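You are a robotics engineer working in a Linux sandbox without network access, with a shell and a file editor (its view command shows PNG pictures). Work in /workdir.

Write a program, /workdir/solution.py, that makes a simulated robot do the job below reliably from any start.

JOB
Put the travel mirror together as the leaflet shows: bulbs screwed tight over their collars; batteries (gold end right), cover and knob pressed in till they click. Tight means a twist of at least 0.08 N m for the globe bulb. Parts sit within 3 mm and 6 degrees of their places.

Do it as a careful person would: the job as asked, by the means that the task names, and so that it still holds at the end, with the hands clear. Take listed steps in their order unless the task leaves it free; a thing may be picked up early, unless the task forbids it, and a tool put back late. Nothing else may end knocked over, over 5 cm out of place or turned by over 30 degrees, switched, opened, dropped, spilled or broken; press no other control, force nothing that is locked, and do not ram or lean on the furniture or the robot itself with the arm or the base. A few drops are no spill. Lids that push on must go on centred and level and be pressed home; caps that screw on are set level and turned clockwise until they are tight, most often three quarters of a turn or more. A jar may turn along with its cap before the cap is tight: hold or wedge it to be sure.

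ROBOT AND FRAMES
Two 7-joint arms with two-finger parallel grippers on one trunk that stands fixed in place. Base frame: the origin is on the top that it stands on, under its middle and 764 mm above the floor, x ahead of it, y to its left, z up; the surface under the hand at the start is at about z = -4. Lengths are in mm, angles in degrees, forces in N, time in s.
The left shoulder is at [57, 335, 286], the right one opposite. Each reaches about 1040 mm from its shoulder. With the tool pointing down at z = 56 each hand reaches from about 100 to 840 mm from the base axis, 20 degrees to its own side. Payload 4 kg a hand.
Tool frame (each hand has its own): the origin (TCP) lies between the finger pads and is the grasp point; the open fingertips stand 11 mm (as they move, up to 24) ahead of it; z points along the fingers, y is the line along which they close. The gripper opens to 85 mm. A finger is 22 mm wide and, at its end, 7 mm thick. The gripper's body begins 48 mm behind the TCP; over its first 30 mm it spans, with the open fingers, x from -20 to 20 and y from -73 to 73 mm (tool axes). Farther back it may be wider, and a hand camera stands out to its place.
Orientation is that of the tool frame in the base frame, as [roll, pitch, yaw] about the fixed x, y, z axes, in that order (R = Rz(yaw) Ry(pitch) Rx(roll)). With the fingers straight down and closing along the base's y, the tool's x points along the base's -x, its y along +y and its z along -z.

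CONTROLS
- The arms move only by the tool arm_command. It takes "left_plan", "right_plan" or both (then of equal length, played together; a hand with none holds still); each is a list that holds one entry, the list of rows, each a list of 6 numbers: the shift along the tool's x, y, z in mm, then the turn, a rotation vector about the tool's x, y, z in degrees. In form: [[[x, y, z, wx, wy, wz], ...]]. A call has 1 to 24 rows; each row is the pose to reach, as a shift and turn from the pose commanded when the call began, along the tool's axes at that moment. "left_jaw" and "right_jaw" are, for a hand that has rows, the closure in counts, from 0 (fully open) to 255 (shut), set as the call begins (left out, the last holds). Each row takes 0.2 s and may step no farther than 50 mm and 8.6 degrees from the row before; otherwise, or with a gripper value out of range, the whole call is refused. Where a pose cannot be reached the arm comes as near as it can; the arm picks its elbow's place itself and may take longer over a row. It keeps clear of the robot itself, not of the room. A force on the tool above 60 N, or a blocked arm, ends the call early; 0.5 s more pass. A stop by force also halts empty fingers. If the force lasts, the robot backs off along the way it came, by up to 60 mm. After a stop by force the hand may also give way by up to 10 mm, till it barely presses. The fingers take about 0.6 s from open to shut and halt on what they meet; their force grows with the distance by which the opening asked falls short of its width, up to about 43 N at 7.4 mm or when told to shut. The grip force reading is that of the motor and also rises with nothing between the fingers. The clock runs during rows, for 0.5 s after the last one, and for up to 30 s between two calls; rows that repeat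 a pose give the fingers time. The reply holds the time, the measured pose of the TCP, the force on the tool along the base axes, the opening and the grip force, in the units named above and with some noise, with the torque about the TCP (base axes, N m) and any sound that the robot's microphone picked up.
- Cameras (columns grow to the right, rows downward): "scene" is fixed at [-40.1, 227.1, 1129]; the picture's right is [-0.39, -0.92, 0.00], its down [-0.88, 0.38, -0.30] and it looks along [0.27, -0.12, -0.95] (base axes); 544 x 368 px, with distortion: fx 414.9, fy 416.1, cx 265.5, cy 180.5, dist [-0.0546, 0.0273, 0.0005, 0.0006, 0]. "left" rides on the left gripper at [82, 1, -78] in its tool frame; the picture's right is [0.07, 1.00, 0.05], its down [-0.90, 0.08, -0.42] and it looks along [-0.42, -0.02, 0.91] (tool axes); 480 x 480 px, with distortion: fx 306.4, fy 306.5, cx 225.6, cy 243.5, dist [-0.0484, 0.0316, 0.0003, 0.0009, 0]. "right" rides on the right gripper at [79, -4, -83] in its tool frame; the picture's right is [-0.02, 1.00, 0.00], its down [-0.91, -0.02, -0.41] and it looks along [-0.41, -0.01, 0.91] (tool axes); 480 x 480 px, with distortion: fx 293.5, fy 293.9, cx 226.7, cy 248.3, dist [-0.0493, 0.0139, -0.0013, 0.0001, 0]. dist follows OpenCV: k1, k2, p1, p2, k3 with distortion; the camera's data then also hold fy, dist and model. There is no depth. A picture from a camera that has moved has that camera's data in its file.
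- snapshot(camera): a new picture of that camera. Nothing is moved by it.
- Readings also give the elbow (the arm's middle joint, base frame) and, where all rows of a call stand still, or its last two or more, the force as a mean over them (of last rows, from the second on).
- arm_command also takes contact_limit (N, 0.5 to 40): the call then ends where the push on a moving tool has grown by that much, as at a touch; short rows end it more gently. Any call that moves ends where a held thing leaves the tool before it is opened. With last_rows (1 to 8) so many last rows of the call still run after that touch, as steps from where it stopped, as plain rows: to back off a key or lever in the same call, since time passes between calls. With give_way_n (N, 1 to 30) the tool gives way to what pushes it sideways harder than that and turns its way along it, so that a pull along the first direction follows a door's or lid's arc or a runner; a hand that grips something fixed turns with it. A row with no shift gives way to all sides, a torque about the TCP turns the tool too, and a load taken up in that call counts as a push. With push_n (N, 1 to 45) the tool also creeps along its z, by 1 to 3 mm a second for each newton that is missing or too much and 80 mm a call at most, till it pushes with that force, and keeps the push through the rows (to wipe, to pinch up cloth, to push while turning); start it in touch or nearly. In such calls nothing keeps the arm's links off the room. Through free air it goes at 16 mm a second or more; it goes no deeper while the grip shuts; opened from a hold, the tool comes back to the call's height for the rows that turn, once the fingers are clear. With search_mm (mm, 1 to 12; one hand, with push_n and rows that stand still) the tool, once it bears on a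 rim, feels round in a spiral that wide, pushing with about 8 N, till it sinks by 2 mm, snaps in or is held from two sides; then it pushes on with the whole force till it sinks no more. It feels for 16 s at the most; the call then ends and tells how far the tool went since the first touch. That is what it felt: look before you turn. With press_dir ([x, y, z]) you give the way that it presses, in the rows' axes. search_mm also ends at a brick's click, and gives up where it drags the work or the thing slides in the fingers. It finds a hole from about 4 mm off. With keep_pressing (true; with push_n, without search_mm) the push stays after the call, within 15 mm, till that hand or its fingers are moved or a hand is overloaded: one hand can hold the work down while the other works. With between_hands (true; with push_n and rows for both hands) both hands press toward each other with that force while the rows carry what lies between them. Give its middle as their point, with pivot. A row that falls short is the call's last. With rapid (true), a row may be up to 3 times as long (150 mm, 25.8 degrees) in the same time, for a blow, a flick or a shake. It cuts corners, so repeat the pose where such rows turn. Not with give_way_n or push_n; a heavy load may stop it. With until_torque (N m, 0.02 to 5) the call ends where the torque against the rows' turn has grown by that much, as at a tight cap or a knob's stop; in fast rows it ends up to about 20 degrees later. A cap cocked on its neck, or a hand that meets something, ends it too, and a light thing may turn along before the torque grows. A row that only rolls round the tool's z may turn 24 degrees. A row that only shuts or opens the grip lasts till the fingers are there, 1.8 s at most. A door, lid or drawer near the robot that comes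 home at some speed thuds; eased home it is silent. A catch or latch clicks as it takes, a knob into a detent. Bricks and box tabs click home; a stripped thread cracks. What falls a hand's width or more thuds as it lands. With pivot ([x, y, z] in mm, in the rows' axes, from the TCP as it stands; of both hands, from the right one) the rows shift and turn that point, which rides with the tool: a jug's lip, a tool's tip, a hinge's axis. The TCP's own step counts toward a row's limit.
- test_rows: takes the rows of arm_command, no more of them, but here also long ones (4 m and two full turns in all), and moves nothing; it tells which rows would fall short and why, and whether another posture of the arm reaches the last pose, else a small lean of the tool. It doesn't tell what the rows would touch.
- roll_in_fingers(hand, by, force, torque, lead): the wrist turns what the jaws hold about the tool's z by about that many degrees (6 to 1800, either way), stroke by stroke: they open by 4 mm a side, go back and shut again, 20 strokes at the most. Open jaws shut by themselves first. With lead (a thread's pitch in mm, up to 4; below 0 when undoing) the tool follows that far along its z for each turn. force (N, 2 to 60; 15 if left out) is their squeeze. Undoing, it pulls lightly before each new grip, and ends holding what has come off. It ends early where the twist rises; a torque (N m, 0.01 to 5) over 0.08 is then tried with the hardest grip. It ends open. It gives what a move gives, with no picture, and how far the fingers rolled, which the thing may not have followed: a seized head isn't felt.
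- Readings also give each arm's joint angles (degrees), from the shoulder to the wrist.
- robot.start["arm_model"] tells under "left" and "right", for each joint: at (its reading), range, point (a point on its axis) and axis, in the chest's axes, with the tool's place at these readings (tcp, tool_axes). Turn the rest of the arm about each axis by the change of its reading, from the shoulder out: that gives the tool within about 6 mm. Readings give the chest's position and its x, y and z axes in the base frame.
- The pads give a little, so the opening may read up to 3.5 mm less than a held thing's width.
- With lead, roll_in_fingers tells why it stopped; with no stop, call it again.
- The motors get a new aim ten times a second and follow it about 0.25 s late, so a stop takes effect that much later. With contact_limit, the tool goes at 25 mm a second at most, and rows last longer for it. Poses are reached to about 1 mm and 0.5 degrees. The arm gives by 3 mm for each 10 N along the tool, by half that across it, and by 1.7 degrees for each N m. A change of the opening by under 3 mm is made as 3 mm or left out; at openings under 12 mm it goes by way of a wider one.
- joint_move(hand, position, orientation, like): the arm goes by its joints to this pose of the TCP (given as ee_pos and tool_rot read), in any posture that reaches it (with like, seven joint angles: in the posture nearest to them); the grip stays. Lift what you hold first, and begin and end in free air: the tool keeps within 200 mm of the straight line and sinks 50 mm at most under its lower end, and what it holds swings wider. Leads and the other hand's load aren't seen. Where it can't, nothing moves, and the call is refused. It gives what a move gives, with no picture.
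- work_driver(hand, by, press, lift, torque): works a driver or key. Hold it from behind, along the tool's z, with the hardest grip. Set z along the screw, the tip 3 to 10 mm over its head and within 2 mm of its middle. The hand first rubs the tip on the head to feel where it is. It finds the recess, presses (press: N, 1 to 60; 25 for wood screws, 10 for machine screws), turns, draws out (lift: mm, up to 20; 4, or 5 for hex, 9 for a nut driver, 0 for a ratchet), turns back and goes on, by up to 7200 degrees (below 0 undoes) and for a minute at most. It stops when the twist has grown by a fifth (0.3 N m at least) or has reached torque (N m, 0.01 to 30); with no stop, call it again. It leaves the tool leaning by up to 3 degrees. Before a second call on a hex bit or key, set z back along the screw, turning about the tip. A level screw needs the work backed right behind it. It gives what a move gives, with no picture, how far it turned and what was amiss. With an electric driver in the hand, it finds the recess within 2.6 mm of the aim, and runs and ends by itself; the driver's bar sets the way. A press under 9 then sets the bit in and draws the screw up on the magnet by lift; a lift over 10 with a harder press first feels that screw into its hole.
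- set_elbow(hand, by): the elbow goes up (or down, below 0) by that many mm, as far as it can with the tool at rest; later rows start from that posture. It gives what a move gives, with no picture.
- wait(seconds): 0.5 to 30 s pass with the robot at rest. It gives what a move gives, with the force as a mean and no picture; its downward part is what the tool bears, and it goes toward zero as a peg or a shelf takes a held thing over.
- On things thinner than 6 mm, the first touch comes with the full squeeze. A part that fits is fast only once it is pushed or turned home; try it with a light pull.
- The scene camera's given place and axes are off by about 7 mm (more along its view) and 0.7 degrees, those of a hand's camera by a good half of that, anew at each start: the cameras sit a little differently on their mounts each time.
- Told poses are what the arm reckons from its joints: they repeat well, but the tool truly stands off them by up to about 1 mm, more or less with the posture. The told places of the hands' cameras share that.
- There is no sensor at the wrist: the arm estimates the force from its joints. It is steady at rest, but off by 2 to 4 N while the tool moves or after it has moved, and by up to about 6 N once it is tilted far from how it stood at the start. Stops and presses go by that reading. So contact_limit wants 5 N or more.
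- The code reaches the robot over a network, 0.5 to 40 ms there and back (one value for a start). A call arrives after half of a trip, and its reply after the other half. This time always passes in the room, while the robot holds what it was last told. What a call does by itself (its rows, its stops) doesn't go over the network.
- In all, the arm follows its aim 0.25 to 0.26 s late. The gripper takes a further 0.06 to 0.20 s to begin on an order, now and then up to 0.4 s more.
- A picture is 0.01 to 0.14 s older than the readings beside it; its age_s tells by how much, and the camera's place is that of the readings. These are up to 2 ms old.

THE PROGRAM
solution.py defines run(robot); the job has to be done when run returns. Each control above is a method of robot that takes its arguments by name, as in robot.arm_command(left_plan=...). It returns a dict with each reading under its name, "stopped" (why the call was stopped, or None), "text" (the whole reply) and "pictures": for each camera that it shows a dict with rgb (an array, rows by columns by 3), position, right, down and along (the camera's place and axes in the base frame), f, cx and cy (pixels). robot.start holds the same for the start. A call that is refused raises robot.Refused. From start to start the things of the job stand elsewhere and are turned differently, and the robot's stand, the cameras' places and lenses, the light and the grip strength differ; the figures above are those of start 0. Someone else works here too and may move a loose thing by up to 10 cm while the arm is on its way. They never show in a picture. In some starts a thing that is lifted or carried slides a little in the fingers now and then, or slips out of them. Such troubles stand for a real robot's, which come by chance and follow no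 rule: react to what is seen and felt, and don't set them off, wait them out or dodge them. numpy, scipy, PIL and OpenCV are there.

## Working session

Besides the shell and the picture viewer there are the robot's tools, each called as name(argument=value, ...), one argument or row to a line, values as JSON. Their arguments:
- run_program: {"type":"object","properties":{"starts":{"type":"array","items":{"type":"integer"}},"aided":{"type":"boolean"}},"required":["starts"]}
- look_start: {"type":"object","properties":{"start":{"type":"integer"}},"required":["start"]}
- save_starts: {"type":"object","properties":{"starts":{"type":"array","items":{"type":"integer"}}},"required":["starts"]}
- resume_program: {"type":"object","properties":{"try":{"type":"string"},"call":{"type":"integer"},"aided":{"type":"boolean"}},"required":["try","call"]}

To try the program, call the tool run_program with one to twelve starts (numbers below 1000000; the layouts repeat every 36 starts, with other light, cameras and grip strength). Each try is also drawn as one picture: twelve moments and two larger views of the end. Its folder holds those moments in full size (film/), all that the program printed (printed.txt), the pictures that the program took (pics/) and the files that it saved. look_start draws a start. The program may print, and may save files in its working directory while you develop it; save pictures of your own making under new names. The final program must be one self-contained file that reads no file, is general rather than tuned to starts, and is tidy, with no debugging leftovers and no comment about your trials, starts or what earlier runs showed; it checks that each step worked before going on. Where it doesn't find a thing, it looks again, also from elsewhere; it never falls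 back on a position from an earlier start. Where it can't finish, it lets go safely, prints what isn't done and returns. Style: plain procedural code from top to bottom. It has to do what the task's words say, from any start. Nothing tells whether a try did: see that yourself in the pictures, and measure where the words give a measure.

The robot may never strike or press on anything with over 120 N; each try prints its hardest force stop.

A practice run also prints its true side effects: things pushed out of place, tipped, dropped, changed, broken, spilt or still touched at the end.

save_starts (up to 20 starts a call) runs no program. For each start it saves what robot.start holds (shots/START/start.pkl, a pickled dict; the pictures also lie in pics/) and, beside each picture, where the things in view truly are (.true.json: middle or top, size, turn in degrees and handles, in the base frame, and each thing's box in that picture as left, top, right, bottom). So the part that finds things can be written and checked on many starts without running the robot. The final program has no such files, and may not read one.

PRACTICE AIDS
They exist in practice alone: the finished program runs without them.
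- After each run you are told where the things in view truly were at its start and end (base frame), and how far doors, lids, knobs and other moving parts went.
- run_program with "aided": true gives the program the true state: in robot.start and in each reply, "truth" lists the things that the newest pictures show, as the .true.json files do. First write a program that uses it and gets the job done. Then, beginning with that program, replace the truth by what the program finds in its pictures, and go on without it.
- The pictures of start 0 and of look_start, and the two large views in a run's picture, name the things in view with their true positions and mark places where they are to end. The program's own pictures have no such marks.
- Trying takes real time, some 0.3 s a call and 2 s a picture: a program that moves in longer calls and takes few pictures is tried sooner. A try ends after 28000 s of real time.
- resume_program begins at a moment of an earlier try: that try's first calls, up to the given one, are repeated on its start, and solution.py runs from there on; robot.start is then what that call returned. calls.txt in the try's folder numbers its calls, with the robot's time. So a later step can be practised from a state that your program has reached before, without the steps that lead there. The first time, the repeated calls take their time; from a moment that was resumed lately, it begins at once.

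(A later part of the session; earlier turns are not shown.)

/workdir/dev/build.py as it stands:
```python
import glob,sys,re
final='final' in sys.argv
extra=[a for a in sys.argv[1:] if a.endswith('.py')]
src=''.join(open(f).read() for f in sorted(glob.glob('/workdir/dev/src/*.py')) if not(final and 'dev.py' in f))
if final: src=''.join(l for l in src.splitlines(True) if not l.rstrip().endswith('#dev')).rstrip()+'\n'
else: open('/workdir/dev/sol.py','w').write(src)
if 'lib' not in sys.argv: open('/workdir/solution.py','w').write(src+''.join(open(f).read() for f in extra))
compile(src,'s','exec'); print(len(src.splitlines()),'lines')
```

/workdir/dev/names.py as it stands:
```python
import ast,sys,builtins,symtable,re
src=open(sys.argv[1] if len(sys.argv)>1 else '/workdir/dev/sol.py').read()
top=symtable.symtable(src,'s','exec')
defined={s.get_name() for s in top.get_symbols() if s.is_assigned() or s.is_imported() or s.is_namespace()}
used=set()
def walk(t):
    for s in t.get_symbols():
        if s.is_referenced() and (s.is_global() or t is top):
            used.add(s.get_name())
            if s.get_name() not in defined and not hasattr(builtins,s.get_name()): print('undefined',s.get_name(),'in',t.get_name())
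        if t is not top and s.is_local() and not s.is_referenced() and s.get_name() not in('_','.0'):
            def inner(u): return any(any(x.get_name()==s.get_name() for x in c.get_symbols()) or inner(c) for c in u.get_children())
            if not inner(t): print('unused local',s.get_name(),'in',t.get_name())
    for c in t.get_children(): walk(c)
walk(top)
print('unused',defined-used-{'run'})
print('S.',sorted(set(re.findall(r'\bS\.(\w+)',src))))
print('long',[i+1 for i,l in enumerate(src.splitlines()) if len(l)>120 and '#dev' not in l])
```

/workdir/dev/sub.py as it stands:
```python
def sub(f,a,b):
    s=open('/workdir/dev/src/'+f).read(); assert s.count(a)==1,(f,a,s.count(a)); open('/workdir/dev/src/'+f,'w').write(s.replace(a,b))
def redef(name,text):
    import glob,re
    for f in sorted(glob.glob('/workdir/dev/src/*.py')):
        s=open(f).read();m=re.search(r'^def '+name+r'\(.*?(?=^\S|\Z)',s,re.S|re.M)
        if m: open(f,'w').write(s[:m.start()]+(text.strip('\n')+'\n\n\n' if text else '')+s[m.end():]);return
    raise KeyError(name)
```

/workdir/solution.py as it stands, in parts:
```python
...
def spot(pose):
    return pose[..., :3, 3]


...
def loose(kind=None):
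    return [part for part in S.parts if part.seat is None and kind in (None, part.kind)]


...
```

View /workdir/v/a.png

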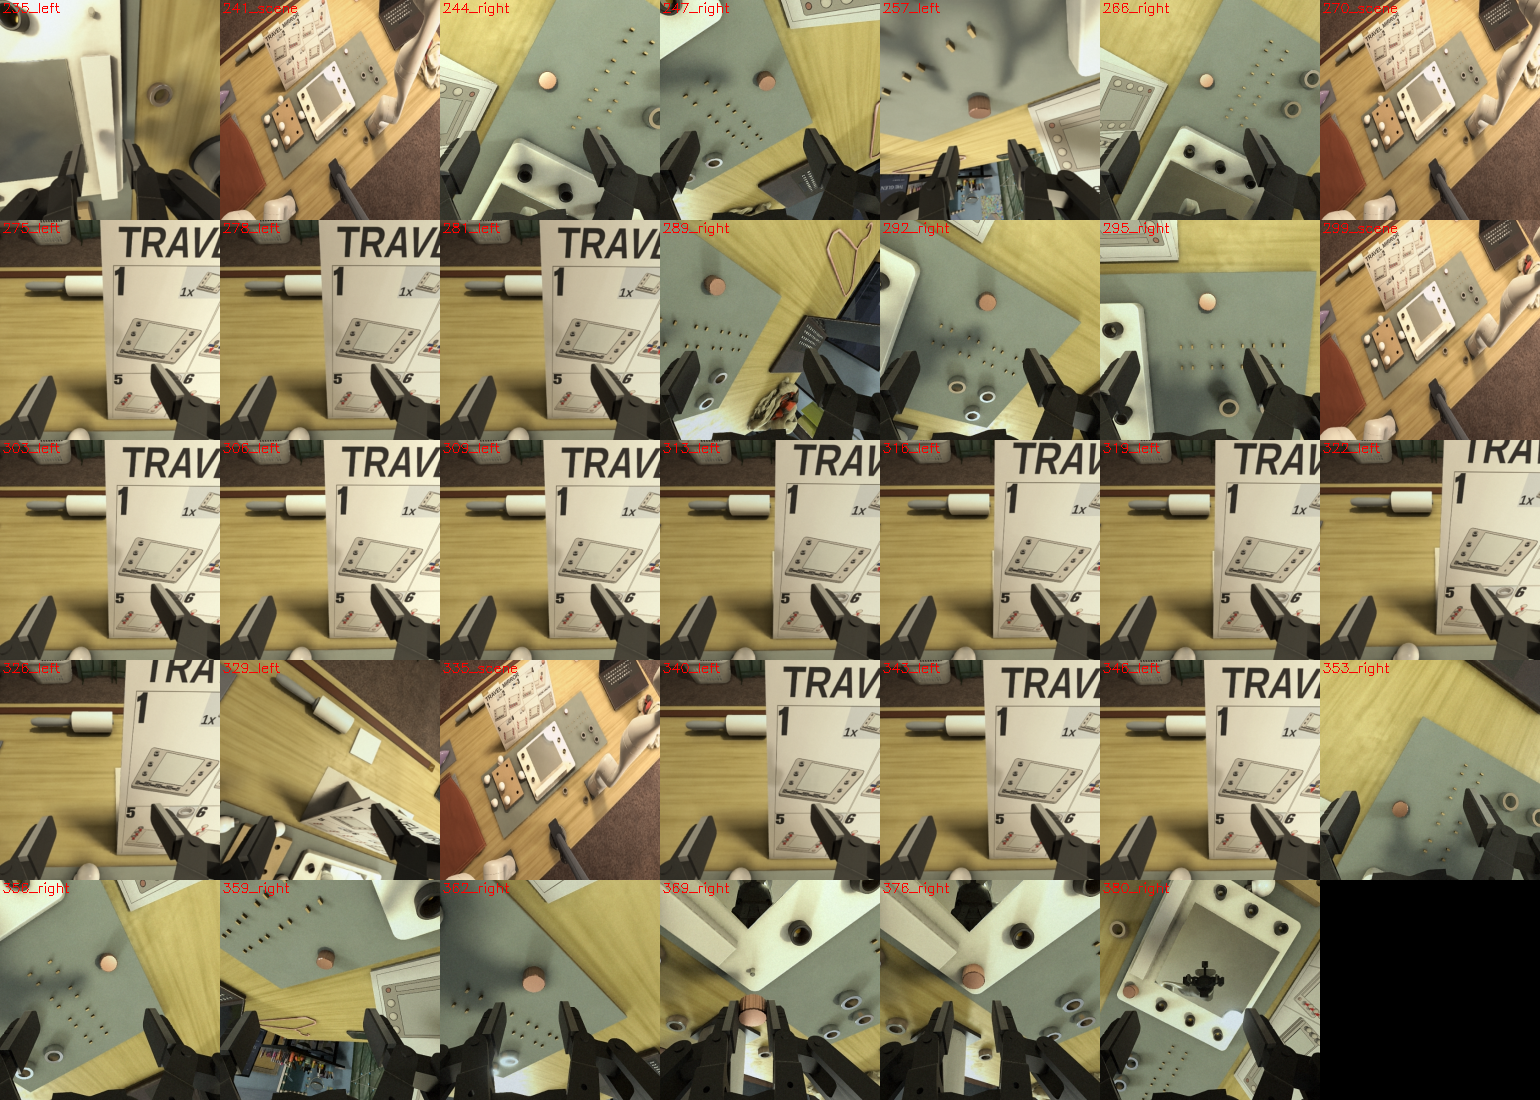

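```bash
cd /workdir/dev; sed -n '/^def hidden/,/^def /p' src/*.py | head -20; sed -n '/^def examine/,/^def search/p' src/90_job.py; sed -n '/^def look_at/,/^def /p' src/50_mirror.py
```

```text
def hidden(points, eyes):
    """Whether something tall stands between each point and its eye."""
    way = points[..., None, :] + unit(eyes - points)[..., None, :] * np.arange(16, 300, 6)[:, None]
    tall = [(frame, half, radius) for frame, half, radius in obstacles() if abs(frame[2, :3]) @ half > 35]
    return (distance(way, tall) < 4).any(-1)


def look_at(point, span, hand=None, roll=None, not_from=()):
def examine(point, kind):
    """Looks closely at a spot where something new lies; a collar or knob may be on its side there."""
    pictures = [look_at(point, 220)]
    scan(pictures[0])
    known = distance(point, [thing for part in S.parts for thing in part_obstacles(part)]) < 12
    if kind in ("collar", "knob") and not loose(kind) and not known:
        for _ in range(2):
            pictures.append(look_at(point, 220, S.working, not_from=[picture.told for picture in pictures]))
            scan(pictures[-1])
        pose, share = side_pose(kind, point, pictures)
        if share > 0.54 and not loose(kind):
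            S.parts.append(new_part(kind, pose, share, pictures[0]))


def search(kind):
def look_at(point, span, hand=None, roll=None, not_from=()):
    """Takes a picture of the point from about that far away, if possible with that hand and wrist roll."""
    choices = []
    for other, stretch in [(other, stretch) for other in HANDS for stretch in (1, 1.25, 1.6)]:
        if S.held and other != S.working or min([cost for cost, _, _ in choices] + [99]) < 30 * (stretch - 1):
            continue
        tools, cost = views_of(other, point, span * stretch)
        wanted = reading(other, "joint angles")[6] if roll is None else roll
        cost += abs(wrist_roll(other, tools) - wanted) / (120 if roll is None else 12)
        cost += 1.5 * (other != S.working) + 60 * (hand not in (None, other)) + 30 * (stretch - 1)
        for camera in not_from:
            apart = acos(unit(spot(tools @ S.mount[other]) - point) @ unit(spot(camera) - point))
            cost += 12 * np.maximum(1 - apart / 36, 0)
        choices += [(cost[i], other, tools[i]) for i in np.argsort(cost)[:2] if np.isfinite(cost[i])]
    for _, other, tool in sorted(choices, key=lambda choice: choice[0])[:5]:
        if attempt(travel, other, tool, None if S.held else FULL_OPENING):
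            return photograph(other)
    raise RuntimeError("no hand can look at that place")


def calibrate(hand, pictures):
```

```bash
cd /workdir/dev; cat > /tmp/e.py <<'E'
from sub import *
sub('90_job.py','''        if share > 0.54 and not loose(kind):
''','''        from_several_sides = norm(np.ptp([spot(picture.told) for picture in pictures], axis=0)) > 40
        if share > 0.54 and from_several_sides and not loose(kind):
''')
E
grep -q from_several_sides src/90_job.py || PYTHONPATH=. python3 /tmp/e.py; cd ..; rm -rf dev/src_bak8; cp -r dev/src dev/src_bak8; python3 dev/build.py final; awk 'length>112' solution.py; python3 dev/names.py solution.py; diff dev/final_031.py solution.py; cp solution.py dev/final_040.py; python3 -c "import solution"
```

```text
2011 lines
unused local y0 in box
unused local y1 in box
unused local z0 in box
unused local z1 in box
unused local centre in lathe
unused local frame in part_obstacles
unused local side in finger_points
unused local owner in fit
unused local on_edge in fit
unused local mirror_view in calibrate
unused local picture in match_mirror
unused local middle in match_mirror
unused local half in match_mirror
unused local a in ring_score
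unused local b in ring_score
unused local first in best_places
unused local second in best_places
unused local view in adjust
unused local kind in loose
unused local part in forget
unused local within in scan
unused local point in side_pose
unused local pictures in side_pose
unused local onward_cost in plan_to_open_spot
unused local opening in best_tool
unused local skip in best_tool
unused local liking in best_tool
unused local pitches in check_grip
unused local seat in lambda
unused set()
S. ['aim', 'chance', 'eye', 'held', 'in_hand', 'kit', 'mirror', 'mount', 'overview', 'parts', 'poor_views', 'refused', 'reply', 'robot', 'scale', 'shoulder', 'sounds', 'tray', 'unknown', 'working']
long []
499,500c499
<     shoulder_flipped = abs(reading(hand, "joint angles")[0] - posture(hand, S.aim[hand]).joints[0]) > 100
<     if shoulder_flipped and not S.held:
---
>     if is_wound_up(hand) and not S.held:
519c518
<                     S.reply = S.robot.set_elbow(hand=hand, by=float(sag[2] - 8))
---
>                     S.reply = S.robot.set_elbow(hand=hand, by=float(min(sag[2] - 8, 400)))
532a532,537
> def is_wound_up(hand):
>     """Whether the shoulder or the wrist has flipped over, which leaves the arm little room to move."""
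>     joints = reading(hand, "joint angles")
>     return abs(joints[0] - posture(hand, S.aim[hand]).joints[0]) > 100 or joints[5] < 0 and abs(joints[4]) > 80
> 
> 
853c858
<     return shares[:len(views)].min() > 0.75 and np.median(shares[len(views):]) > 0.4
---
>     return shares[:len(views)].min() > 0.75 and np.median(shares[len(views):]) > 0.25
1522c1527,1528
<     for tilt in {"bulb": (67, 90, 115, 140), "collar": (0, 90), "knob": (0, 90)}.get(part.kind, (0,)):
---
>     tilts = (67, 90, 115, 140) if part.kind == "bulb" else (0, 30, 42, 90)  # up to 42, a part falls flat
>     for tilt in tilts[:1] if part.kind in LONG else tilts:
1883c1889,1890
<         if share > 0.54 and not loose(kind):
---
>         from_several_sides = norm(np.ptp([spot(picture.told) for picture in pictures], axis=0)) > 40
>         if share > 0.54 and from_several_sides and not loose(kind):
```

run_program(
  starts=[292,293,294,295,296,297,298,299,300,301,302,303],
)

```text
start 292: the program ran to its end; ended at 1352 s after 827 calls; force stops 0; side effects: none; picture: runs/040_start292/film.png
truly, at the start (base frame, mm): travel mirror middle [330.0, 41.0, 21.0], turned -88.0 degrees; chrome collar middle [70.0, -88.0, 1.0], turned 152.0 degrees; chrome collar middle [299.0, -251.0, 10.0], turned -88.0 degrees; chrome collar middle [160.0, -246.0, 1.0], turned -104.0 degrees; chrome collar middle [282.0, -409.0, 1.0], turned -65.0 degrees; chrome collar middle [232.0, -253.0, 10.0], turned -88.0 degrees; chrome collar middle [234.0, -321.0, 10.0], turned -88.0 degrees; globe bulb middle [486.0, 204.0, 21.0], turned -85.0 degrees; globe bulb middle [300.0, 432.0, 22.0], turned 85.0 degrees; globe bulb middle [388.0, 413.0, 21.0], turned 57.0 degrees; globe bulb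 middle [432.0, 436.0, 22.0], turned 164.0 degrees; globe bulb middle [294.0, 284.0, 33.0], turned 170.0 degrees; globe bulb middle [291.0, 358.0, 33.0], turned 97.0 degrees; battery middle [382.0, -180.0, 9.0], turned 2.0 degrees; battery middle [383.0, -230.0, 9.0], turned -178.0 degrees; battery middle [458.0, -350.0, 9.0], turned -29.0 degrees
truly, at the end (base frame, mm): travel mirror middle [331.0, 44.0, 21.0], turned -88.0 degrees; chrome collar middle [424.0, 172.0, 32.0], turned -146.0 degrees; chrome collar middle [433.0, -78.0, 32.0], turned 20.0 degrees; chrome collar middle [364.0, -80.0, 32.0], turned -58.0 degrees; chrome collar middle [289.0, 168.0, 32.0], turned -124.0 degrees; chrome collar middle [356.0, 170.0, 32.0], turned -101.0 degrees; chrome collar middle [297.0, -83.0, 32.0], turned -43.0 degrees; globe bulb middle [432.0, -78.0, 53.0], turned -158.0 degrees; globe bulb middle [297.0, -83.0, 53.0], turned 43.0 degrees; globe bulb middle [289.0, 168.0, 53.0], turned 111.0 degrees; globe bulb middle [365.0, -81.0, 53.0], turned -101.0 degrees; globe bulb middle [357.0, 170.0, 53.0], turned -103.0 degrees; globe bulb middle [424.0, 172.0, 53.0], turned 166.0 degrees; battery cover middle [224.0, 68.0, 34.0], turned -88.0 degrees; dimmer knob middle [229.0, -87.0, 33.0], turned -58.0 degrees; dragon t-shirt middle [117.0, -719.0, 34.0], its own corners (two of the hem, then the upper outer ends) [[-19.0, -680.0, -5.0], [117.0, -701.0, -6.0], [34.0, -798.0, -4.0], [45.0, -643.0, -6.0]], the middle of its top edge [257.0, -724.0, 2.0], 13% lying open

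start 293: the program ran to its end; ended at 1615 s after 978 calls; force stops 0; side effects: none; picture: runs/040_start293/film.png
truly, at the start (base frame, mm): travel mirror middle [317.0, 130.0, 27.0], turned -82.0 degrees; chrome collar middle [253.0, -293.0, 16.0], turned 91.0 degrees; chrome collar middle [320.0, -162.0, 16.0], turned -82.0 degrees; chrome collar middle [309.0, -274.0, 16.0], turned -157.0 degrees; chrome collar middle [244.0, -105.0, 16.0], turned -82.0 degrees; chrome collar middle [136.0, -164.0, 7.0], turned 156.0 degrees; chrome collar middle [67.0, -211.0, 7.0], turned 106.0 degrees; globe bulb middle [372.0, 536.0, 28.0], turned -91.0 degrees; globe bulb middle [439.0, 437.0, 28.0], turned 130.0 degrees; globe bulb middle [249.0, 502.0, 28.0], turned -61.0 degrees; globe bulb middle [305.0, 521.0, 28.0], turned -151.0 degrees; globe bulb middle [253.0, 364.0, 39.0], turned -157.0 degrees; globe bulb middle [325.0, 321.0, 28.0], turned -179.0 degrees; battery middle [393.0, -82.0, 15.0], turned 8.0 degrees; battery middle [431.0, -267.0, 15.0], turned 5.0 degrees; battery middle [407.0, -180.0, 15.0], turned -172.0 degrees
truly, at the end (base frame, mm): travel mirror middle [319.0, 130.0, 27.0], turned -82.0 degrees; chrome collar middle [264.0, 247.0, 38.0], turned 71.0 degrees; chrome collar middle [396.0, 266.0, 38.0], turned -118.0 degrees; chrome collar middle [365.0, 11.0, 38.0], turned -35.0 degrees; chrome collar middle [330.0, 258.0, 38.0], turned -104.0 degrees; chrome collar middle [431.0, 21.0, 38.0], turned -60.0 degrees; chrome collar middle [299.0, 2.0, 38.0], turned 159.0 degrees; globe bulb middle [264.0, 248.0, 59.0], turned -150.0 degrees; globe bulb middle [432.0, 21.0, 59.0], turned -97.0 degrees;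 globe bulb middle [366.0, 11.0, 59.0], turned 45.0 degrees; globe bulb middle [330.0, 257.0, 59.0], turned 15.0 degrees; globe bulb middle [396.0, 267.0, 59.0], turned 160.0 degrees; globe bulb middle [299.0, 2.0, 59.0], turned -64.0 degrees; battery cover middle [210.0, 142.0, 40.0], turned 98.0 degrees; dimmer knob middle [232.0, -10.0, 39.0], turned -28.0 degrees; dragon t-shirt middle [193.0, -650.0, 40.0], its own corners (two of the hem, then the upper outer ends) [[53.0, -627.0, 1.0], [191.0, -632.0, 1.0], [119.0, -738.0, 2.0], [113.0, -583.0, 0.0]], the middle of its top edge [332.0, -639.0, 8.0], 13% lying open
Trouble: the part slipped out of the fingers
Trouble: the battery is no longer where it was
Trouble: the cover did not click
Trouble: the bulb is not where it was seen
Trouble: the bulb is not where it was seen
Trouble: the bulb is no longer where it was

start 294: the program ran to its end; ended at 1555 s after 922 calls; force stops 0; side effects: none; picture: runs/040_start294/film.png
truly, at the start (base frame, mm): travel mirror middle [306.0, 41.0, 18.0], turned -93.0 degrees; chrome collar middle [258.0, -168.0, 7.0], turned -93.0 degrees; chrome collar middle [254.0, -232.0, 7.0], turned -93.0 degrees; chrome collar middle [251.0, -296.0, 7.0], turned -93.0 degrees; chrome collar middle [198.0, -367.0, 4.0], turned 102.0 degrees; chrome collar middle [191.0, -229.0, 7.0], turned -93.0 degrees; chrome collar middle [77.0, -239.0, -1.0], turned 71.0 degrees; globe bulb middle [495.0, 225.0, 21.0], turned -18.0 degrees; globe bulb middle [631.0, 311.0, 7.0], turned -69.0 degrees; globe bulb middle [402.0, 203.0, 17.0], turned -91.0 degrees; globe bulb middle [479.0, 418.0, 19.0], turned 57.0 degrees; globe bulb middle [331.0, 214.0, 18.0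], turned -107.0 degrees; globe bulb middle [394.0, 391.0, 18.0], turned 77.0 degrees; battery middle [337.0, -172.0, 6.0], turned -3.0 degrees; battery middle [335.0, -218.0, 6.0], turned 177.0 degrees; battery middle [379.0, -401.0, -2.0], turned -127.0 degrees
truly, at the end (base frame, mm): travel mirror middle [306.0, 39.0, 18.0], turned -92.0 degrees; chrome collar middle [328.0, -81.0, 28.0], turned -50.0 degrees; chrome collar middle [392.0, -83.0, 28.0], turned -5.0 degrees; chrome collar middle [275.0, 158.0, 28.0], turned -81.0 degrees; chrome collar middle [402.0, 153.0, 28.0], turned 91.0 degrees; chrome collar middle [339.0, 155.0, 28.0], turned -96.0 degrees; chrome collar middle [265.0, -78.0, 28.0], turned 98.0 degrees; globe bulb middle [403.0, 153.0, 48.0], turned 69.0 degrees; globe bulb middle [392.0, -83.0, 48.0], turned 143.0 degrees; globe bulb middle [339.0, 156.0, 48.0], turned 144.0 degrees; globe bulb middle [329.0, -81.0, 48.0], turned 7.0 degrees; globe bulb middle [275.0, 158.0, 48.0], turned -128.0 degrees; globe bulb middle [265.0, -78.0, 48.0], turned 69.0 degrees; battery cover middle [206.0, 69.0, 30.0], turned -92.0 degrees; dimmer knob middle [200.0, -77.0, 29.0], turned -50.0 degrees; dragon t-shirt middle [31.0, -700.0, 32.0], its own corners (two of the hem, then the upper outer ends) [[-102.0, -649.0, -7.0], [33.0, -682.0, -7.0], [-58.0, -772.0, -6.0], [-34.0, -618.0, -8.0]], the middle of its top edge [170.0, -716.0, 0.0], 13% lying open
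Trouble: the part slipped out of the fingers
Trouble: the collar is not where it was seen

start 295: the program ran to its end; ended at 1411 s after 856 calls; force stops 0; side effects: none; picture: runs/040_start295/film.png
truly, at the start (base frame, mm): travel mirror middle [323.0, 100.0, 22.0], turned -89.0 degrees; chrome collar middle [128.0, -50.0, 2.0], turned 49.0 degrees; chrome collar middle [82.0, -237.0, 2.0], turned 56.0 degrees; chrome collar middle [255.0, -299.0, 11.0], turned -59.0 degrees; chrome collar middle [222.0, -118.0, 11.0], turned -89.0 degrees; chrome collar middle [76.0, -166.0, 2.0], turned 36.0 degrees; chrome collar middle [225.0, -249.0, 11.0], turned -89.0 degrees; globe bulb middle [416.0, 502.0, 23.0], turned 98.0 degrees; globe bulb middle [483.0, 354.0, 23.0], turned 139.0 degrees; globe bulb middle [394.0, 286.0, 19.0], turned 171.0 degrees; globe bulb middle [479.0, 239.0, 23.0], turned 94.0 degrees; globe bulb middle [300.0, 279.0, 23.0], turned -127.0 degrees; globe bulb middle [282.0, 464.0, 19.0], turned 146.0 degrees; battery middle [370.0, -115.0, 10.0], turned 1.0 degrees; battery middle [370.0, -163.0, 10.0], turned -179.0 degrees; battery middle [446.0, -339.0, 1.0], turned 179.0 degrees
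truly, at the end (base frame, mm): travel mirror middle [318.0, 98.0, 22.0], turned -89.0 degrees; chrome collar middle [348.0, -24.0, 32.0], turned 49.0 degrees; chrome collar middle [345.0, 219.0, 32.0], turned -77.0 degrees; chrome collar middle [280.0, 218.0, 32.0], turned -31.0 degrees; chrome collar middle [411.0, 221.0, 32.0], turned -133.0 degrees; chrome collar middle [413.0, -23.0, 32.0], turned 92.0 degrees; chrome collar middle [282.0, -24.0, 32.0], turned 1.0 degrees; globe bulb middle [348.0, -24.0, 53.0], turned -45.0 degrees; globe bulb middle [280.0, 219.0, 53.0], turned -105.0 degrees; globe bulb middle [411.0, 220.0, 53.0], turned 134.0 degrees; globe bulb middle [346.0, 219.0, 53.0], turned -134.0 degrees; globe bulb middle [283.0, -24.0, 53.0], turned 70.0 degrees; globe bulb middle [414.0, -23.0, 53.0], turned 11.0 degrees; battery cover middle [215.0, 124.0, 34.0], turned -89.0 degrees; dimmer knob middle [216.0, -27.0, 33.0], turned -57.0 degrees; dragon t-shirt middle [100.0, -658.0, 36.0], its own corners (two of the hem, then the upper outer ends) [[-36.0, -616.0, -4.0], [100.0, -640.0, -4.0], [15.0, -735.0, -3.0], [29.0, -580.0, -4.0]], the middle of its top edge [239.0, -664.0, 4.0], 13% lying open

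start 296: the program ran to its end; ended at 1380 s after 838 calls; force stops 0; side effects: none; picture: runs/040_start296/film.png
truly, at the start (base frame, mm): travel mirror middle [376.0, -111.0, 24.0], turned -77.0 degrees; chrome collar middle [310.0, -577.0, 6.0], turned 92.0 degrees; chrome collar middle [401.0, -384.0, 14.0], turned -77.0 degrees; chrome collar middle [193.0, -469.0, 6.0], turned -175.0 degrees; chrome collar middle [326.0, -337.0, 14.0], turned -77.0 degrees; chrome collar middle [378.0, -515.0, 14.0], turned 97.0 degrees; chrome collar middle [354.0, -459.0, 14.0], turned -77.0 degrees; globe bulb middle [400.0, 384.0, 14.0], turned -102.0 degrees; globe bulb middle [465.0, 217.0, 24.0], turned 6.0 degrees; globe bulb middle [366.0, 119.0, 35.0], turned -77.0 degrees; globe bulb middle [482.0, 110.0, 25.0], turned 179.0 degrees; globe bulb middle [256.0, 244.0, 24.0], turned -84.0 degrees; battery middle [464.0, -304.0, 13.0], turned 13.0 degrees; battery middle [564.0, -522.0, 5.0], turned -126.0 degrees; battery middle [484.0, -394.0, 13.0], turned -167.0 degrees; battery middle [495.0, -439.0, 13.0], turned 13.0 degrees
truly, at the end (base frame, mm): travel mirror middle [377.0, -111.0, 24.0], turned -77.0 degrees; chrome collar middle [317.0, -5.0, 34.0], turned 104.0 degrees; chrome collar middle [439.0, 23.0, 34.0], turned -93.0 degrees; chrome collar middle [379.0, 9.0, 34.0], turned 137.0 degrees; chrome collar middle [491.0, -205.0, 34.0], turned 55.0 degrees; chrome collar middle [369.0, -232.0, 34.0], turned -136.0 degrees; chrome collar middle [430.0, -218.0, 34.0], turned 40.0 degrees; globe bulb middle [492.0, -204.0, 54.0], turned 20.0 degrees; globe bulb middle [430.0, -218.0, 54.0], turned -84.0 degrees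; globe bulb middle [378.0, 9.0, 54.0], turned 0.0 degrees; globe bulb middle [369.0, -232.0, 54.0], turned 5.0 degrees; globe bulb middle [440.0, 23.0, 54.0], turned -48.0 degrees; globe bulb middle [317.0, -5.0, 54.0], turned 97.0 degrees; battery cover middle [275.0, -107.0, 36.0], turned -77.0 degrees; dimmer knob middle [307.0, -248.0, 35.0], turned -48.0 degrees; dragon t-shirt middle [315.0, -899.0, 39.0], its own corners (two of the hem, then the upper outer ends) [[173.0, -887.0, 0.0], [311.0, -881.0, -1.0], [249.0, -993.0, 1.0], [230.0, -838.0, -1.0]], the middle of its top edge [453.0, -876.0, 7.0], 13% lying open
Trouble: the part slipped out of the fingers

start 297: the program ran to its end; ended at 1446 s after 870 calls; force stops 0; side effects: none; picture: runs/040_start297/film.png
truly, at the start (base frame, mm): travel mirror middle [374.0, -325.0, 25.0], turned -81.0 degrees; chrome collar middle [144.0, -501.0, 5.0], turned -177.0 degrees; chrome collar middle [381.0, -618.0, 14.0], turned -81.0 degrees; chrome collar middle [159.0, -671.0, 5.0], turned -159.0 degrees; chrome collar middle [382.0, -723.0, 14.0], turned -41.0 degrees; chrome collar middle [315.0, -628.0, 14.0], turned -81.0 degrees; chrome collar middle [327.0, -738.0, 14.0], turned 127.0 degrees; globe bulb middle [439.0, 58.0, 23.0], turned 16.0 degrees; globe bulb middle [497.0, -25.0, 26.0], turned 158.0 degrees; globe bulb middle [495.0, -107.0, 26.0], turned 166.0 degrees; globe bulb middle [348.0, 63.0, 25.0], turned -171.0 degrees; globe bulb middle [306.0, -91.0, 37.0], turned -85.0 degrees; globe bulb middle [304.0, 5.0, 52.0], turned 65.0 degrees; battery middle [453.0, -539.0, 13.0], turned 9.0 degrees; battery middle [461.0, -586.0, 13.0], turned -171.0 degrees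; battery middle [469.0, -635.0, 13.0], turned -171.0 degrees
truly, at the end (base frame, mm): travel mirror middle [372.0, -329.0, 25.0], turned -81.0 degrees; chrome collar middle [355.0, -457.0, 36.0], turned -47.0 degrees; chrome collar middle [421.0, -446.0, 36.0], turned 49.0 degrees; chrome collar middle [447.0, -189.0, 36.0], turned -165.0 degrees; chrome collar middle [382.0, -201.0, 36.0], turned -1.0 degrees; chrome collar middle [487.0, -435.0, 36.0], turned 48.0 degrees; chrome collar middle [315.0, -213.0, 36.0], turned 153.0 degrees; globe bulb middle [315.0, -212.0, 57.0], turned 17.0 degrees; globe bulb middle [422.0, -447.0, 57.0], turned -68.0 degrees; globe bulb middle [381.0, -201.0, 57.0], turned 118.0 degrees; globe bulb middle [488.0, -435.0, 57.0], turned 82.0 degrees; globe bulb middle [447.0, -190.0, 57.0], turned 100.0 degrees; globe bulb middle [355.0, -458.0, 57.0], turned -121.0 degrees; battery cover middle [263.0, -319.0, 37.0], turned -80.0 degrees; dimmer knob middle [288.0, -471.0, 36.0], turned -94.0 degrees
Trouble: the knob is no longer where it was
Trouble: the bulb does not go into its socket
Trouble: the bulb is not where it was seen
Trouble: the bulb is not where it was seen
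Trouble: the bulb is not where it was seen

start 298: the program ran to its end; ended at 1363 s after 843 calls; force stops 0; side effects: none; picture: runs/040_start298/film.png
truly, at the start (base frame, mm): travel mirror middle [294.0, 143.0, 20.0], turned -90.0 degrees; chrome collar middle [253.0, -79.0, 9.0], turned -90.0 degrees; chrome collar middle [253.0, -147.0, 9.0], turned -90.0 degrees; chrome collar middle [47.0, -225.0, 0.0], turned 76.0 degrees; chrome collar middle [274.0, -296.0, 5.0], turned -36.0 degrees; chrome collar middle [185.0, -146.0, 9.0], turned -90.0 degrees; chrome collar middle [185.0, -214.0, 9.0], turned -90.0 degrees; globe bulb middle [415.0, 460.0, 31.0], turned -90.0 degrees; globe bulb middle [469.0, 382.0, 21.0], turned 135.0 degrees; globe bulb middle [341.0, 460.0, 31.0], turned -90.0 degrees; globe bulb middle [374.0, 547.0, 21.0], turned 51.0 degrees; globe bulb middle [427.0, 519.0, 17.0], turned 131.0 degrees; battery middle [338.0, -79.0, 8.0], turned 0.0 degrees; battery middle [337.0, -129.0, 8.0], turned 180.0 degrees; battery middle [366.0, -289.0, 6.0], turned -81.0 degrees; battery middle [323.0, -269.0, 8.0], turned -105.0 degrees
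truly, at the end (base frame, mm): travel mirror middle [295.0, 146.0, 20.0], turned -91.0 degrees; chrome collar middle [394.0, 270.0, 30.0], turned 13.0 degrees; chrome collar middle [326.0, 271.0, 30.0], turned -106.0 degrees; chrome collar middle [256.0, 22.0, 30.0], turned 106.0 degrees; chrome collar middle [391.0, 21.0, 30.0], turned -10.0 degrees; chrome collar middle [259.0, 271.0, 30.0], turned -91.0 degrees; chrome collar middle [324.0, 21.0, 30.0], turned 28.0 degrees; globe bulb middle [258.0, 271.0, 52.0], turned 92.0 degrees; globe bulb middle [326.0, 271.0, 52.0], turned 115.0 degrees; globe bulb middle [323.0, 21.0, 52.0], turned -91.0 degrees; globe bulb middle [393.0, 270.0, 52.0], turned 172.0 degrees; globe bulb middle [391.0, 20.0, 52.0], turned 166.0 degrees; globe bulb middle [256.0, 21.0, 52.0], turned -92.0 degrees; battery cover middle [189.0, 175.0, 32.0], turned 89.0 degrees; dimmer knob middle [188.0, 20.0, 31.0], turned -58.0 degrees; dragon t-shirt middle [54.0, -609.0, 33.0], its own corners (two of the hem, then the upper outer ends) [[-81.0, -564.0, -7.0], [55.0, -591.0, -7.0], [-32.0, -685.0, -5.0], [-15.0, -530.0, -7.0]], the middle of its top edge [193.0, -619.0, 1.0], 13% lying open
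Trouble: the cover did not click
Trouble: the cover did not click
Trouble: the collar does not go over its socket

start 299: the program ran to its end; ended at 1406 s after 855 calls; force stops 0; side effects: none; picture: runs/040_start299/film.png
truly, at the start (base frame, mm): travel mirror middle [325.0, 131.0, 25.0], turned -84.0 degrees; chrome collar middle [268.0, -278.0, 15.0], turned -110.0 degrees; chrome collar middle [315.0, -146.0, 15.0], turned -84.0 degrees; chrome collar middle [322.0, -210.0, 15.0], turned -84.0 degrees; chrome collar middle [117.0, -54.0, 6.0], turned -163.0 degrees; chrome collar middle [129.0, -151.0, 6.0], turned -28.0 degrees; chrome collar middle [258.0, -217.0, 15.0], turned -84.0 degrees; globe bulb middle [414.0, 372.0, 37.0], turned -84.0 degrees; globe bulb middle [455.0, 459.0, 26.0], turned 112.0 degrees; globe bulb middle [443.0, 313.0, 26.0], turned -172.0 degrees; globe bulb middle [389.0, 536.0, 26.0], turned -148.0 degrees; globe bulb middle [301.0, 492.0, 23.0], turned -171.0 degrees; globe bulb middle [244.0, 476.0, 26.0], turned -71.0 degrees; battery middle [388.0, -74.0, 14.0], turned 6.0 degrees; battery middle [417.0, -276.0, 12.0], turned 100.0 degrees; battery middle [398.0, -167.0, 14.0], turned -174.0 degrees
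truly, at the end (base frame, mm): travel mirror middle [326.0, 131.0, 25.0], turned -85.0 degrees; chrome collar middle [428.0, 21.0, 36.0], turned 0.0 degrees; chrome collar middle [364.0, 15.0, 36.0], turned -30.0 degrees; chrome collar middle [408.0, 257.0, 36.0], turned -156.0 degrees; chrome collar middle [280.0, 245.0, 36.0], turned 142.0 degrees; chrome collar middle [301.0, 9.0, 36.0], turned -23.0 degrees; chrome collar middle [343.0, 252.0, 36.0], turned -154.0 degrees; globe bulb middle [407.0, 257.0, 56.0], turned 108.0 degrees; globe bulb middle [428.0, 21.0, 56.0], turned -48.0 degrees; globe bulb middle [344.0, 251.0, 56.0], turned -45.0 degrees; globe bulb middle [365.0, 16.0, 56.0], turned -131.0 degrees; globe bulb middle [280.0, 246.0, 56.0], turned 24.0 degrees; globe bulb middle [301.0, 10.0, 56.0], turned 142.0 degrees; battery cover middle [224.0, 148.0, 37.0], turned -85.0 degrees; dimmer knob middle [237.0, 2.0, 36.0], turned -47.0 degrees; dragon t-shirt middle [166.0, -643.0, 40.0], its own corners (two of the hem, then the upper outer ends) [[27.0, -613.0, 1.0], [165.0, -625.0, 0.0], [89.0, -727.0, 2.0], [89.0, -572.0, 0.0]], the middle of its top edge [306.0, -637.0, 8.0], 13% lying open
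Trouble: the collar is no longer where it was
Trouble: the bulb is not where it was seen
Trouble: the bulb is not where it was seen
Trouble: the bulb is not where it was seen

start 300: the program ran to its end; ended at 1314 s after 795 calls; force stops 0; side effects: none; picture: runs/040_start300/film.png
truly, at the start (base frame, mm): travel mirror middle [306.0, 107.0, 20.0], turned -88.0 degrees; chrome collar middle [274.0, -111.0, 9.0], turned -88.0 degrees; chrome collar middle [276.0, -177.0, 9.0], turned -88.0 degrees; chrome collar middle [278.0, -242.0, 9.0], turned -88.0 degrees; chrome collar middle [208.0, -113.0, 9.0], turned -88.0 degrees; chrome collar middle [113.0, -220.0, 1.0], turned 82.0 degrees; chrome collar middle [187.0, -295.0, 9.0], turned -72.0 degrees; globe bulb middle [415.0, 347.0, 32.0], turned -88.0 degrees; globe bulb middle [412.0, 420.0, 32.0], turned -88.0 degrees; globe bulb middle [269.0, 343.0, 32.0], turned -150.0 degrees; globe bulb middle [332.0, 496.0, 21.0], turned -24.0 degrees; globe bulb middle [248.0, 474.0, 21.0], turned -146.0 degrees; globe bulb middle [397.0, 486.0, 21.0], turned 88.0 degrees; battery middle [356.0, -108.0, 9.0], turned 2.0 degrees; battery middle [358.0, -156.0, 9.0], turned -178.0 degrees; battery middle [359.0, -204.0, 9.0], turned -178.0 degrees
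truly, at the end (base frame, mm): travel mirror middle [310.0, 105.0, 20.0], turned -89.0 degrees; chrome collar middle [277.0, -17.0, 31.0], turned -12.0 degrees; chrome collar middle [336.0, 227.0, 31.0], turned -118.0 degrees; chrome collar middle [408.0, -14.0, 31.0], turned 32.0 degrees; chrome collar middle [402.0, 230.0, 31.0], turned -51.0 degrees; chrome collar middle [343.0, -16.0, 31.0], turned 9.0 degrees; globe bulb middle [402.0, 229.0, 51.0], turned 23.0 degrees; globe bulb middle [336.0, 228.0, 51.0], turned -7.0 degrees; globe bulb middle [271.0, 226.0, 51.0], turned -146.0 degrees; globe bulb middle [408.0, -14.0, 51.0], turned -142.0 degrees; globe bulb middle [342.0, -16.0, 51.0], turned 66.0 degrees; globe bulb middle [277.0, -17.0, 51.0], turned 86.0 degrees; battery cover middle [206.0, 130.0, 32.0], turned 91.0 degrees; dimmer knob middle [210.0, -21.0, 31.0], turned -42.0 degrees; dragon t-shirt middle [94.0, -653.0, 34.0], its own corners (two of the hem, then the upper outer ends) [[-43.0, -614.0, -5.0], [93.0, -636.0, -6.0], [10.0, -733.0, -4.0], [22.0, -577.0, -6.0]], the middle of its top edge [233.0, -658.0, 2.0], 13% lying open; rust skirt middle [376.0, 880.0, 2.0], its own corners (two of the hem, then the upper outer ends) [[156.0, 1118.0, -6.0], [171.0, 629.0, -6.0], [606.0, 712.0, -6.0], [596.0, 1061.0, -5.0]], the middle of its top edge [601.0, 897.0, -6.0], 100% lying open
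Trouble: the collar is no longer where it was

start 301: the program ran to its end; ended at 1317 s after 809 calls; force stops 0; side effects: none; picture: runs/040_start301/film.png
truly, at the start (base frame, mm): travel mirror middle [308.0, 131.0, 24.0], turned -85.0 degrees; chrome collar middle [287.0, -89.0, 13.0], turned -85.0 degrees; chrome collar middle [127.0, -174.0, 4.0], turned -135.0 degrees; chrome collar middle [203.0, -281.0, 13.0], turned -27.0 degrees; chrome collar middle [72.0, -67.0, 4.0], turned 22.0 degrees; chrome collar middle [227.0, -160.0, 13.0], turned -85.0 degrees; chrome collar middle [232.0, -225.0, 13.0], turned -85.0 degrees; globe bulb middle [404.0, 377.0, 35.0], turned -85.0 degrees; globe bulb middle [450.0, 444.0, 25.0], turned 133.0 degrees; globe bulb middle [331.0, 371.0, 35.0], turned -85.0 degrees; globe bulb middle [384.0, 528.0, 21.0], turned 66.0 degrees; globe bulb middle [257.0, 309.0, 25.0], turned -128.0 degrees; globe bulb middle [278.0, 508.0, 21.0], turned 161.0 degrees; battery middle [369.0, -81.0, 12.0], turned 5.0 degrees; battery middle [373.0, -129.0, 12.0], turned -175.0 degrees; battery middle [377.0, -177.0, 12.0], turned -175.0 degrees
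truly, at the end (base frame, mm): travel mirror middle [307.0, 132.0, 24.0], turned -85.0 degrees; chrome collar middle [260.0, 250.0, 34.0], turned -65.0 degrees; chrome collar middle [325.0, 256.0, 34.0], turned -131.0 degrees; chrome collar middle [413.0, 20.0, 34.0], turned 38.0 degrees; chrome collar middle [391.0, 263.0, 34.0], turned -77.0 degrees; chrome collar middle [282.0, 8.0, 34.0], turned 25.0 degrees; chrome collar middle [347.0, 14.0, 34.0], turned 40.0 degrees; globe bulb middle [391.0, 262.0, 55.0], turned -165.0 degrees; globe bulb middle [347.0, 14.0, 55.0], turned -64.0 degrees; globe bulb middle [325.0, 256.0, 55.0], turned 179.0 degrees; globe bulb middle [413.0, 20.0, 55.0], turned 113.0 degrees; globe bulb middle [282.0, 8.0, 55.0], turned 140.0 degrees; globe bulb middle [260.0, 250.0, 55.0], turned -80.0 degrees; battery cover middle [202.0, 150.0, 36.0], turned 95.0 degrees; dimmer knob middle [216.0, 0.0, 35.0], turned -21.0 degrees; dragon t-shirt middle [135.0, -639.0, 38.0], its own corners (two of the hem, then the upper outer ends) [[-4.0, -607.0, -2.0], [134.0, -622.0, -2.0], [56.0, -723.0, -1.0], [59.0, -567.0, -3.0]], the middle of its top edge [275.0, -637.0, 5.0], 13% lying open

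start 302: the program ran to its end; ended at 1475 s after 839 calls; force stops 0; side effects: none; picture: runs/040_start302/film.png
truly, at the start (base frame, mm): travel mirror middle [328.0, 72.0, 19.0], turned -93.0 degrees; chrome collar middle [276.0, -146.0, 8.0], turned -93.0 degrees; chrome collar middle [272.0, -212.0, 8.0], turned -93.0 degrees; chrome collar middle [268.0, -278.0, 8.0], turned -93.0 degrees; chrome collar middle [104.0, -48.0, -1.0], turned -58.0 degrees; chrome collar middle [228.0, -328.0, 8.0], turned -33.0 degrees; chrome collar middle [28.0, -190.0, -1.0], turned -90.0 degrees; globe bulb middle [413.0, 444.0, 17.0], turned 22.0 degrees; globe bulb middle [480.0, 464.0, 20.0], turned 111.0 degrees; globe bulb middle [335.0, 444.0, 19.0], turned -19.0 degrees; globe bulb middle [503.0, 307.0, 21.0], turned 63.0 degrees; globe bulb middle [313.0, 313.0, 31.0], turned -146.0 degrees; globe bulb middle [317.0, 386.0, 31.0], turned 12.0 degrees; battery middle [359.0, -150.0, 7.0], turned -3.0 degrees; battery middle [356.0, -198.0, 7.0], turned 177.0 degrees; battery middle [353.0, -247.0, 7.0], turned 177.0 degrees
truly, at the end (base frame, mm): travel mirror middle [329.0, 75.0, 19.0], turned -93.0 degrees; chrome collar middle [352.0, -49.0, 30.0], turned 24.0 degrees; chrome collar middle [364.0, 197.0, 30.0], turned -111.0 degrees; chrome collar middle [298.0, 201.0, 30.0], turned -80.0 degrees; chrome collar middle [286.0, -46.0, 30.0], turned -16.0 degrees; chrome collar middle [430.0, 194.0, 30.0], turned 18.0 degrees; chrome collar middle [418.0, -52.0, 30.0], turned -17.0 degrees; globe bulb middle [298.0, 200.0, 51.0], turned 176.0 degrees; globe bulb middle [285.0, -46.0, 51.0], turned -102.0 degrees; globe bulb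 middle [352.0, -49.0, 51.0], turned -122.0 degrees; globe bulb middle [418.0, -53.0, 51.0], turned -167.0 degrees; globe bulb middle [431.0, 193.0, 51.0], turned 50.0 degrees; globe bulb middle [364.0, 197.0, 51.0], turned 118.0 degrees; battery cover middle [226.0, 108.0, 31.0], turned -93.0 degrees; dimmer knob middle [218.0, -45.0, 30.0], turned -52.0 degrees; dragon t-shirt middle [49.0, -667.0, 33.0], its own corners (two of the hem, then the upper outer ends) [[-84.0, -615.0, -7.0], [50.0, -649.0, -7.0], [-41.0, -738.0, -6.0], [-16.0, -585.0, -8.0]], the middle of its top edge [187.0, -684.0, 0.0], 13% lying open
Trouble: the fingers met something on their way to the cover

start 303: the program ran to its end; ended at 1388 s after 812 calls; force stops 0; side effects: none; picture: runs/040_start303/film.png
truly, at the start (base frame, mm): travel mirror middle [365.0, 92.0, 19.0], turned -93.0 degrees; chrome collar middle [330.0, -351.0, -1.0], turned -81.0 degrees; chrome collar middle [311.0, -196.0, 8.0], turned -93.0 degrees; chrome collar middle [308.0, -264.0, 8.0], turned -93.0 degrees; chrome collar middle [247.0, -126.0, 8.0], turned -93.0 degrees; chrome collar middle [244.0, -193.0, 8.0], turned -93.0 degrees; chrome collar middle [81.0, -221.0, -1.0], turned -139.0 degrees; globe bulb middle [500.0, 267.0, 20.0], turned -66.0 degrees; globe bulb middle [542.0, 366.0, 20.0], turned -121.0 degrees; globe bulb middle [421.0, 332.0, 31.0], turned -27.0 degrees; globe bulb middle [425.0, 407.0, 31.0], turned -179.0 degrees; globe bulb middle [512.0, 476.0, 20.0], turned 111.0 degrees; globe bulb middle [384.0, 465.0, 20.0], turned 148.0 degrees; battery middle [399.0, -132.0, 7.0], turned -3.0 degrees; battery middle [464.0, -319.0, 7.0], turned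 -51.0 degrees; battery middle [394.0, -231.0, 7.0], turned 177.0 degrees
truly, at the end (base frame, mm): travel mirror middle [360.0, 90.0, 19.0], turned -92.0 degrees; chrome collar middle [460.0, 212.0, 30.0], turned -95.0 degrees; chrome collar middle [319.0, -35.0, 30.0], turned 26.0 degrees; chrome collar middle [326.0, 216.0, 30.0], turned -79.0 degrees; chrome collar middle [454.0, -37.0, 30.0], turned 25.0 degrees; chrome collar middle [387.0, -36.0, 30.0], turned 26.0 degrees; chrome collar middle [393.0, 214.0, 30.0], turned 99.0 degrees; globe bulb middle [326.0, 216.0, 51.0], turned -25.0 degrees; globe bulb middle [387.0, -36.0, 51.0], turned 59.0 degrees; globe bulb middle [461.0, 212.0, 51.0], turned -152.0 degrees; globe bulb middle [393.0, 214.0, 51.0], turned 43.0 degrees; globe bulb middle [319.0, -34.0, 51.0], turned -28.0 degrees; globe bulb middle [454.0, -38.0, 51.0], turned 133.0 degrees; battery cover middle [255.0, 121.0, 32.0], turned -92.0 degrees; dimmer knob middle [251.0, -34.0, 31.0], turned -4.0 degrees; dragon t-shirt middle [92.0, -649.0, 33.0], its own corners (two of the hem, then the upper outer ends) [[-41.0, -599.0, -7.0], [94.0, -632.0, -7.0], [3.0, -722.0, -6.0], [27.0, -568.0, -8.0]], the middle of its top edge [231.0, -665.0, 0.0], 13% lying open
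Trouble: the cover is no longer where it was
```

```bash
cd /workdir; cat dev/cells.py; cat dev/last.py; python3 dev/last.py 040
```

```text
import sys,glob,json,os,cv2,numpy as np
M={268:(351,123,27,-99),269:(344,-120,26,-94),270:(331,210,26,-104),271:(329,93,18,-96),272:(341,44,18,-99),273:(349,16,22,-89),
274:(354,76,26,-98),275:(347,-145,20,-84),276:(364,-134,21,-79),277:(439,-1,22,129),278:(335,52,25,-97),279:(338,81,24,-81)}
def plan(f,m,xs,ys,dz):
    c=json.load(open(f[:-3]+'json'));a=np.radians(m[3]);ex=np.array([np.cos(a),np.sin(a),0]);ey=np.array([-np.sin(a),np.cos(a),0])
    P=np.array([m[0],m[1],m[2]+dz])+xs[None,:,None]*ex+ys[:,None,None]*ey-c['position']
    z=np.maximum(P@c['along'],1);x,y=P@c['right']/z,P@c['down']/z;r=x*x+y*y;g=1+c['dist'][0]*r+c['dist'][1]*r*r
    return cv2.remap(cv2.imread(f),(x*g*c['f']+c['cx']).astype('f'),(y*g*c['fy']+c['cy']).astype('f'),cv2.INTER_CUBIC)
out=[]
for s,m in M.items():
    fs=sorted((f for f in glob.glob(f'runs/031_start{s}/pics/*.png') if 'scene' not in f),key=lambda f:int(os.path.basename(f).split('_')[0]))
    xs,ys=np.arange(-160,110,.4),np.arange(-80,-126,-.4)
    strips=[plan(f,m,xs,ys,12) for f in fs[:110]]
    row=[]
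    for k in range(4):
        x0=(-114.7+57.8*k)*.96;cols=(xs>x0-31)&(xs<x0+31);pick=None
        for f,im in zip(fs,strips):
            t=im[:,cols][:,:154];b=(np.log((t[...,0]+15.)/(t[...,2]+15.))>.3)[40:78]
            if b.mean()>.22 and (t.max(2)>0).mean()>.97 and (t[:18].min(2)>90).mean()+(t[-18:].min(2)>90).mean()>1.6: pick=t.copy();cv2.putText(pick,f'{s}:'+os.path.basename(f)[:3],(2,12),0,.4,(0,0,255))
        row.append(pick if pick is not None else np.zeros((len(ys),154,3),np.uint8))
    out.append(np.pad(np.hstack(row),((3,3),(8,8),(0,0))))
cv2.imwrite('v/a.png',np.vstack([np.hstack(out[i:i+2]) for i in range(0,12,2)]))
import sys,glob,os,cv2,numpy as np
ims=[]
for d in sorted(glob.glob(f'/workdir/runs/{sys.argv[1]}*')):
    f=max(glob.glob(d+'/pics/*.png'),key=lambda x:int(os.path.basename(x).split('_')[0]))
    im=cv2.resize(cv2.imread(f)[:400,20:440],(378,360),interpolation=cv2.INTER_AREA);cv2.putText(im,d.split('start')[1],(4,18),0,.6,(0,0,255),2);ims.append(im)
while len(ims)%4: ims.append(0*ims[0])
cv2.imwrite('/workdir/v/a.png',np.vstack([np.hstack(ims[i:i+4]) for i in range(0,len(ims),4)]))
```

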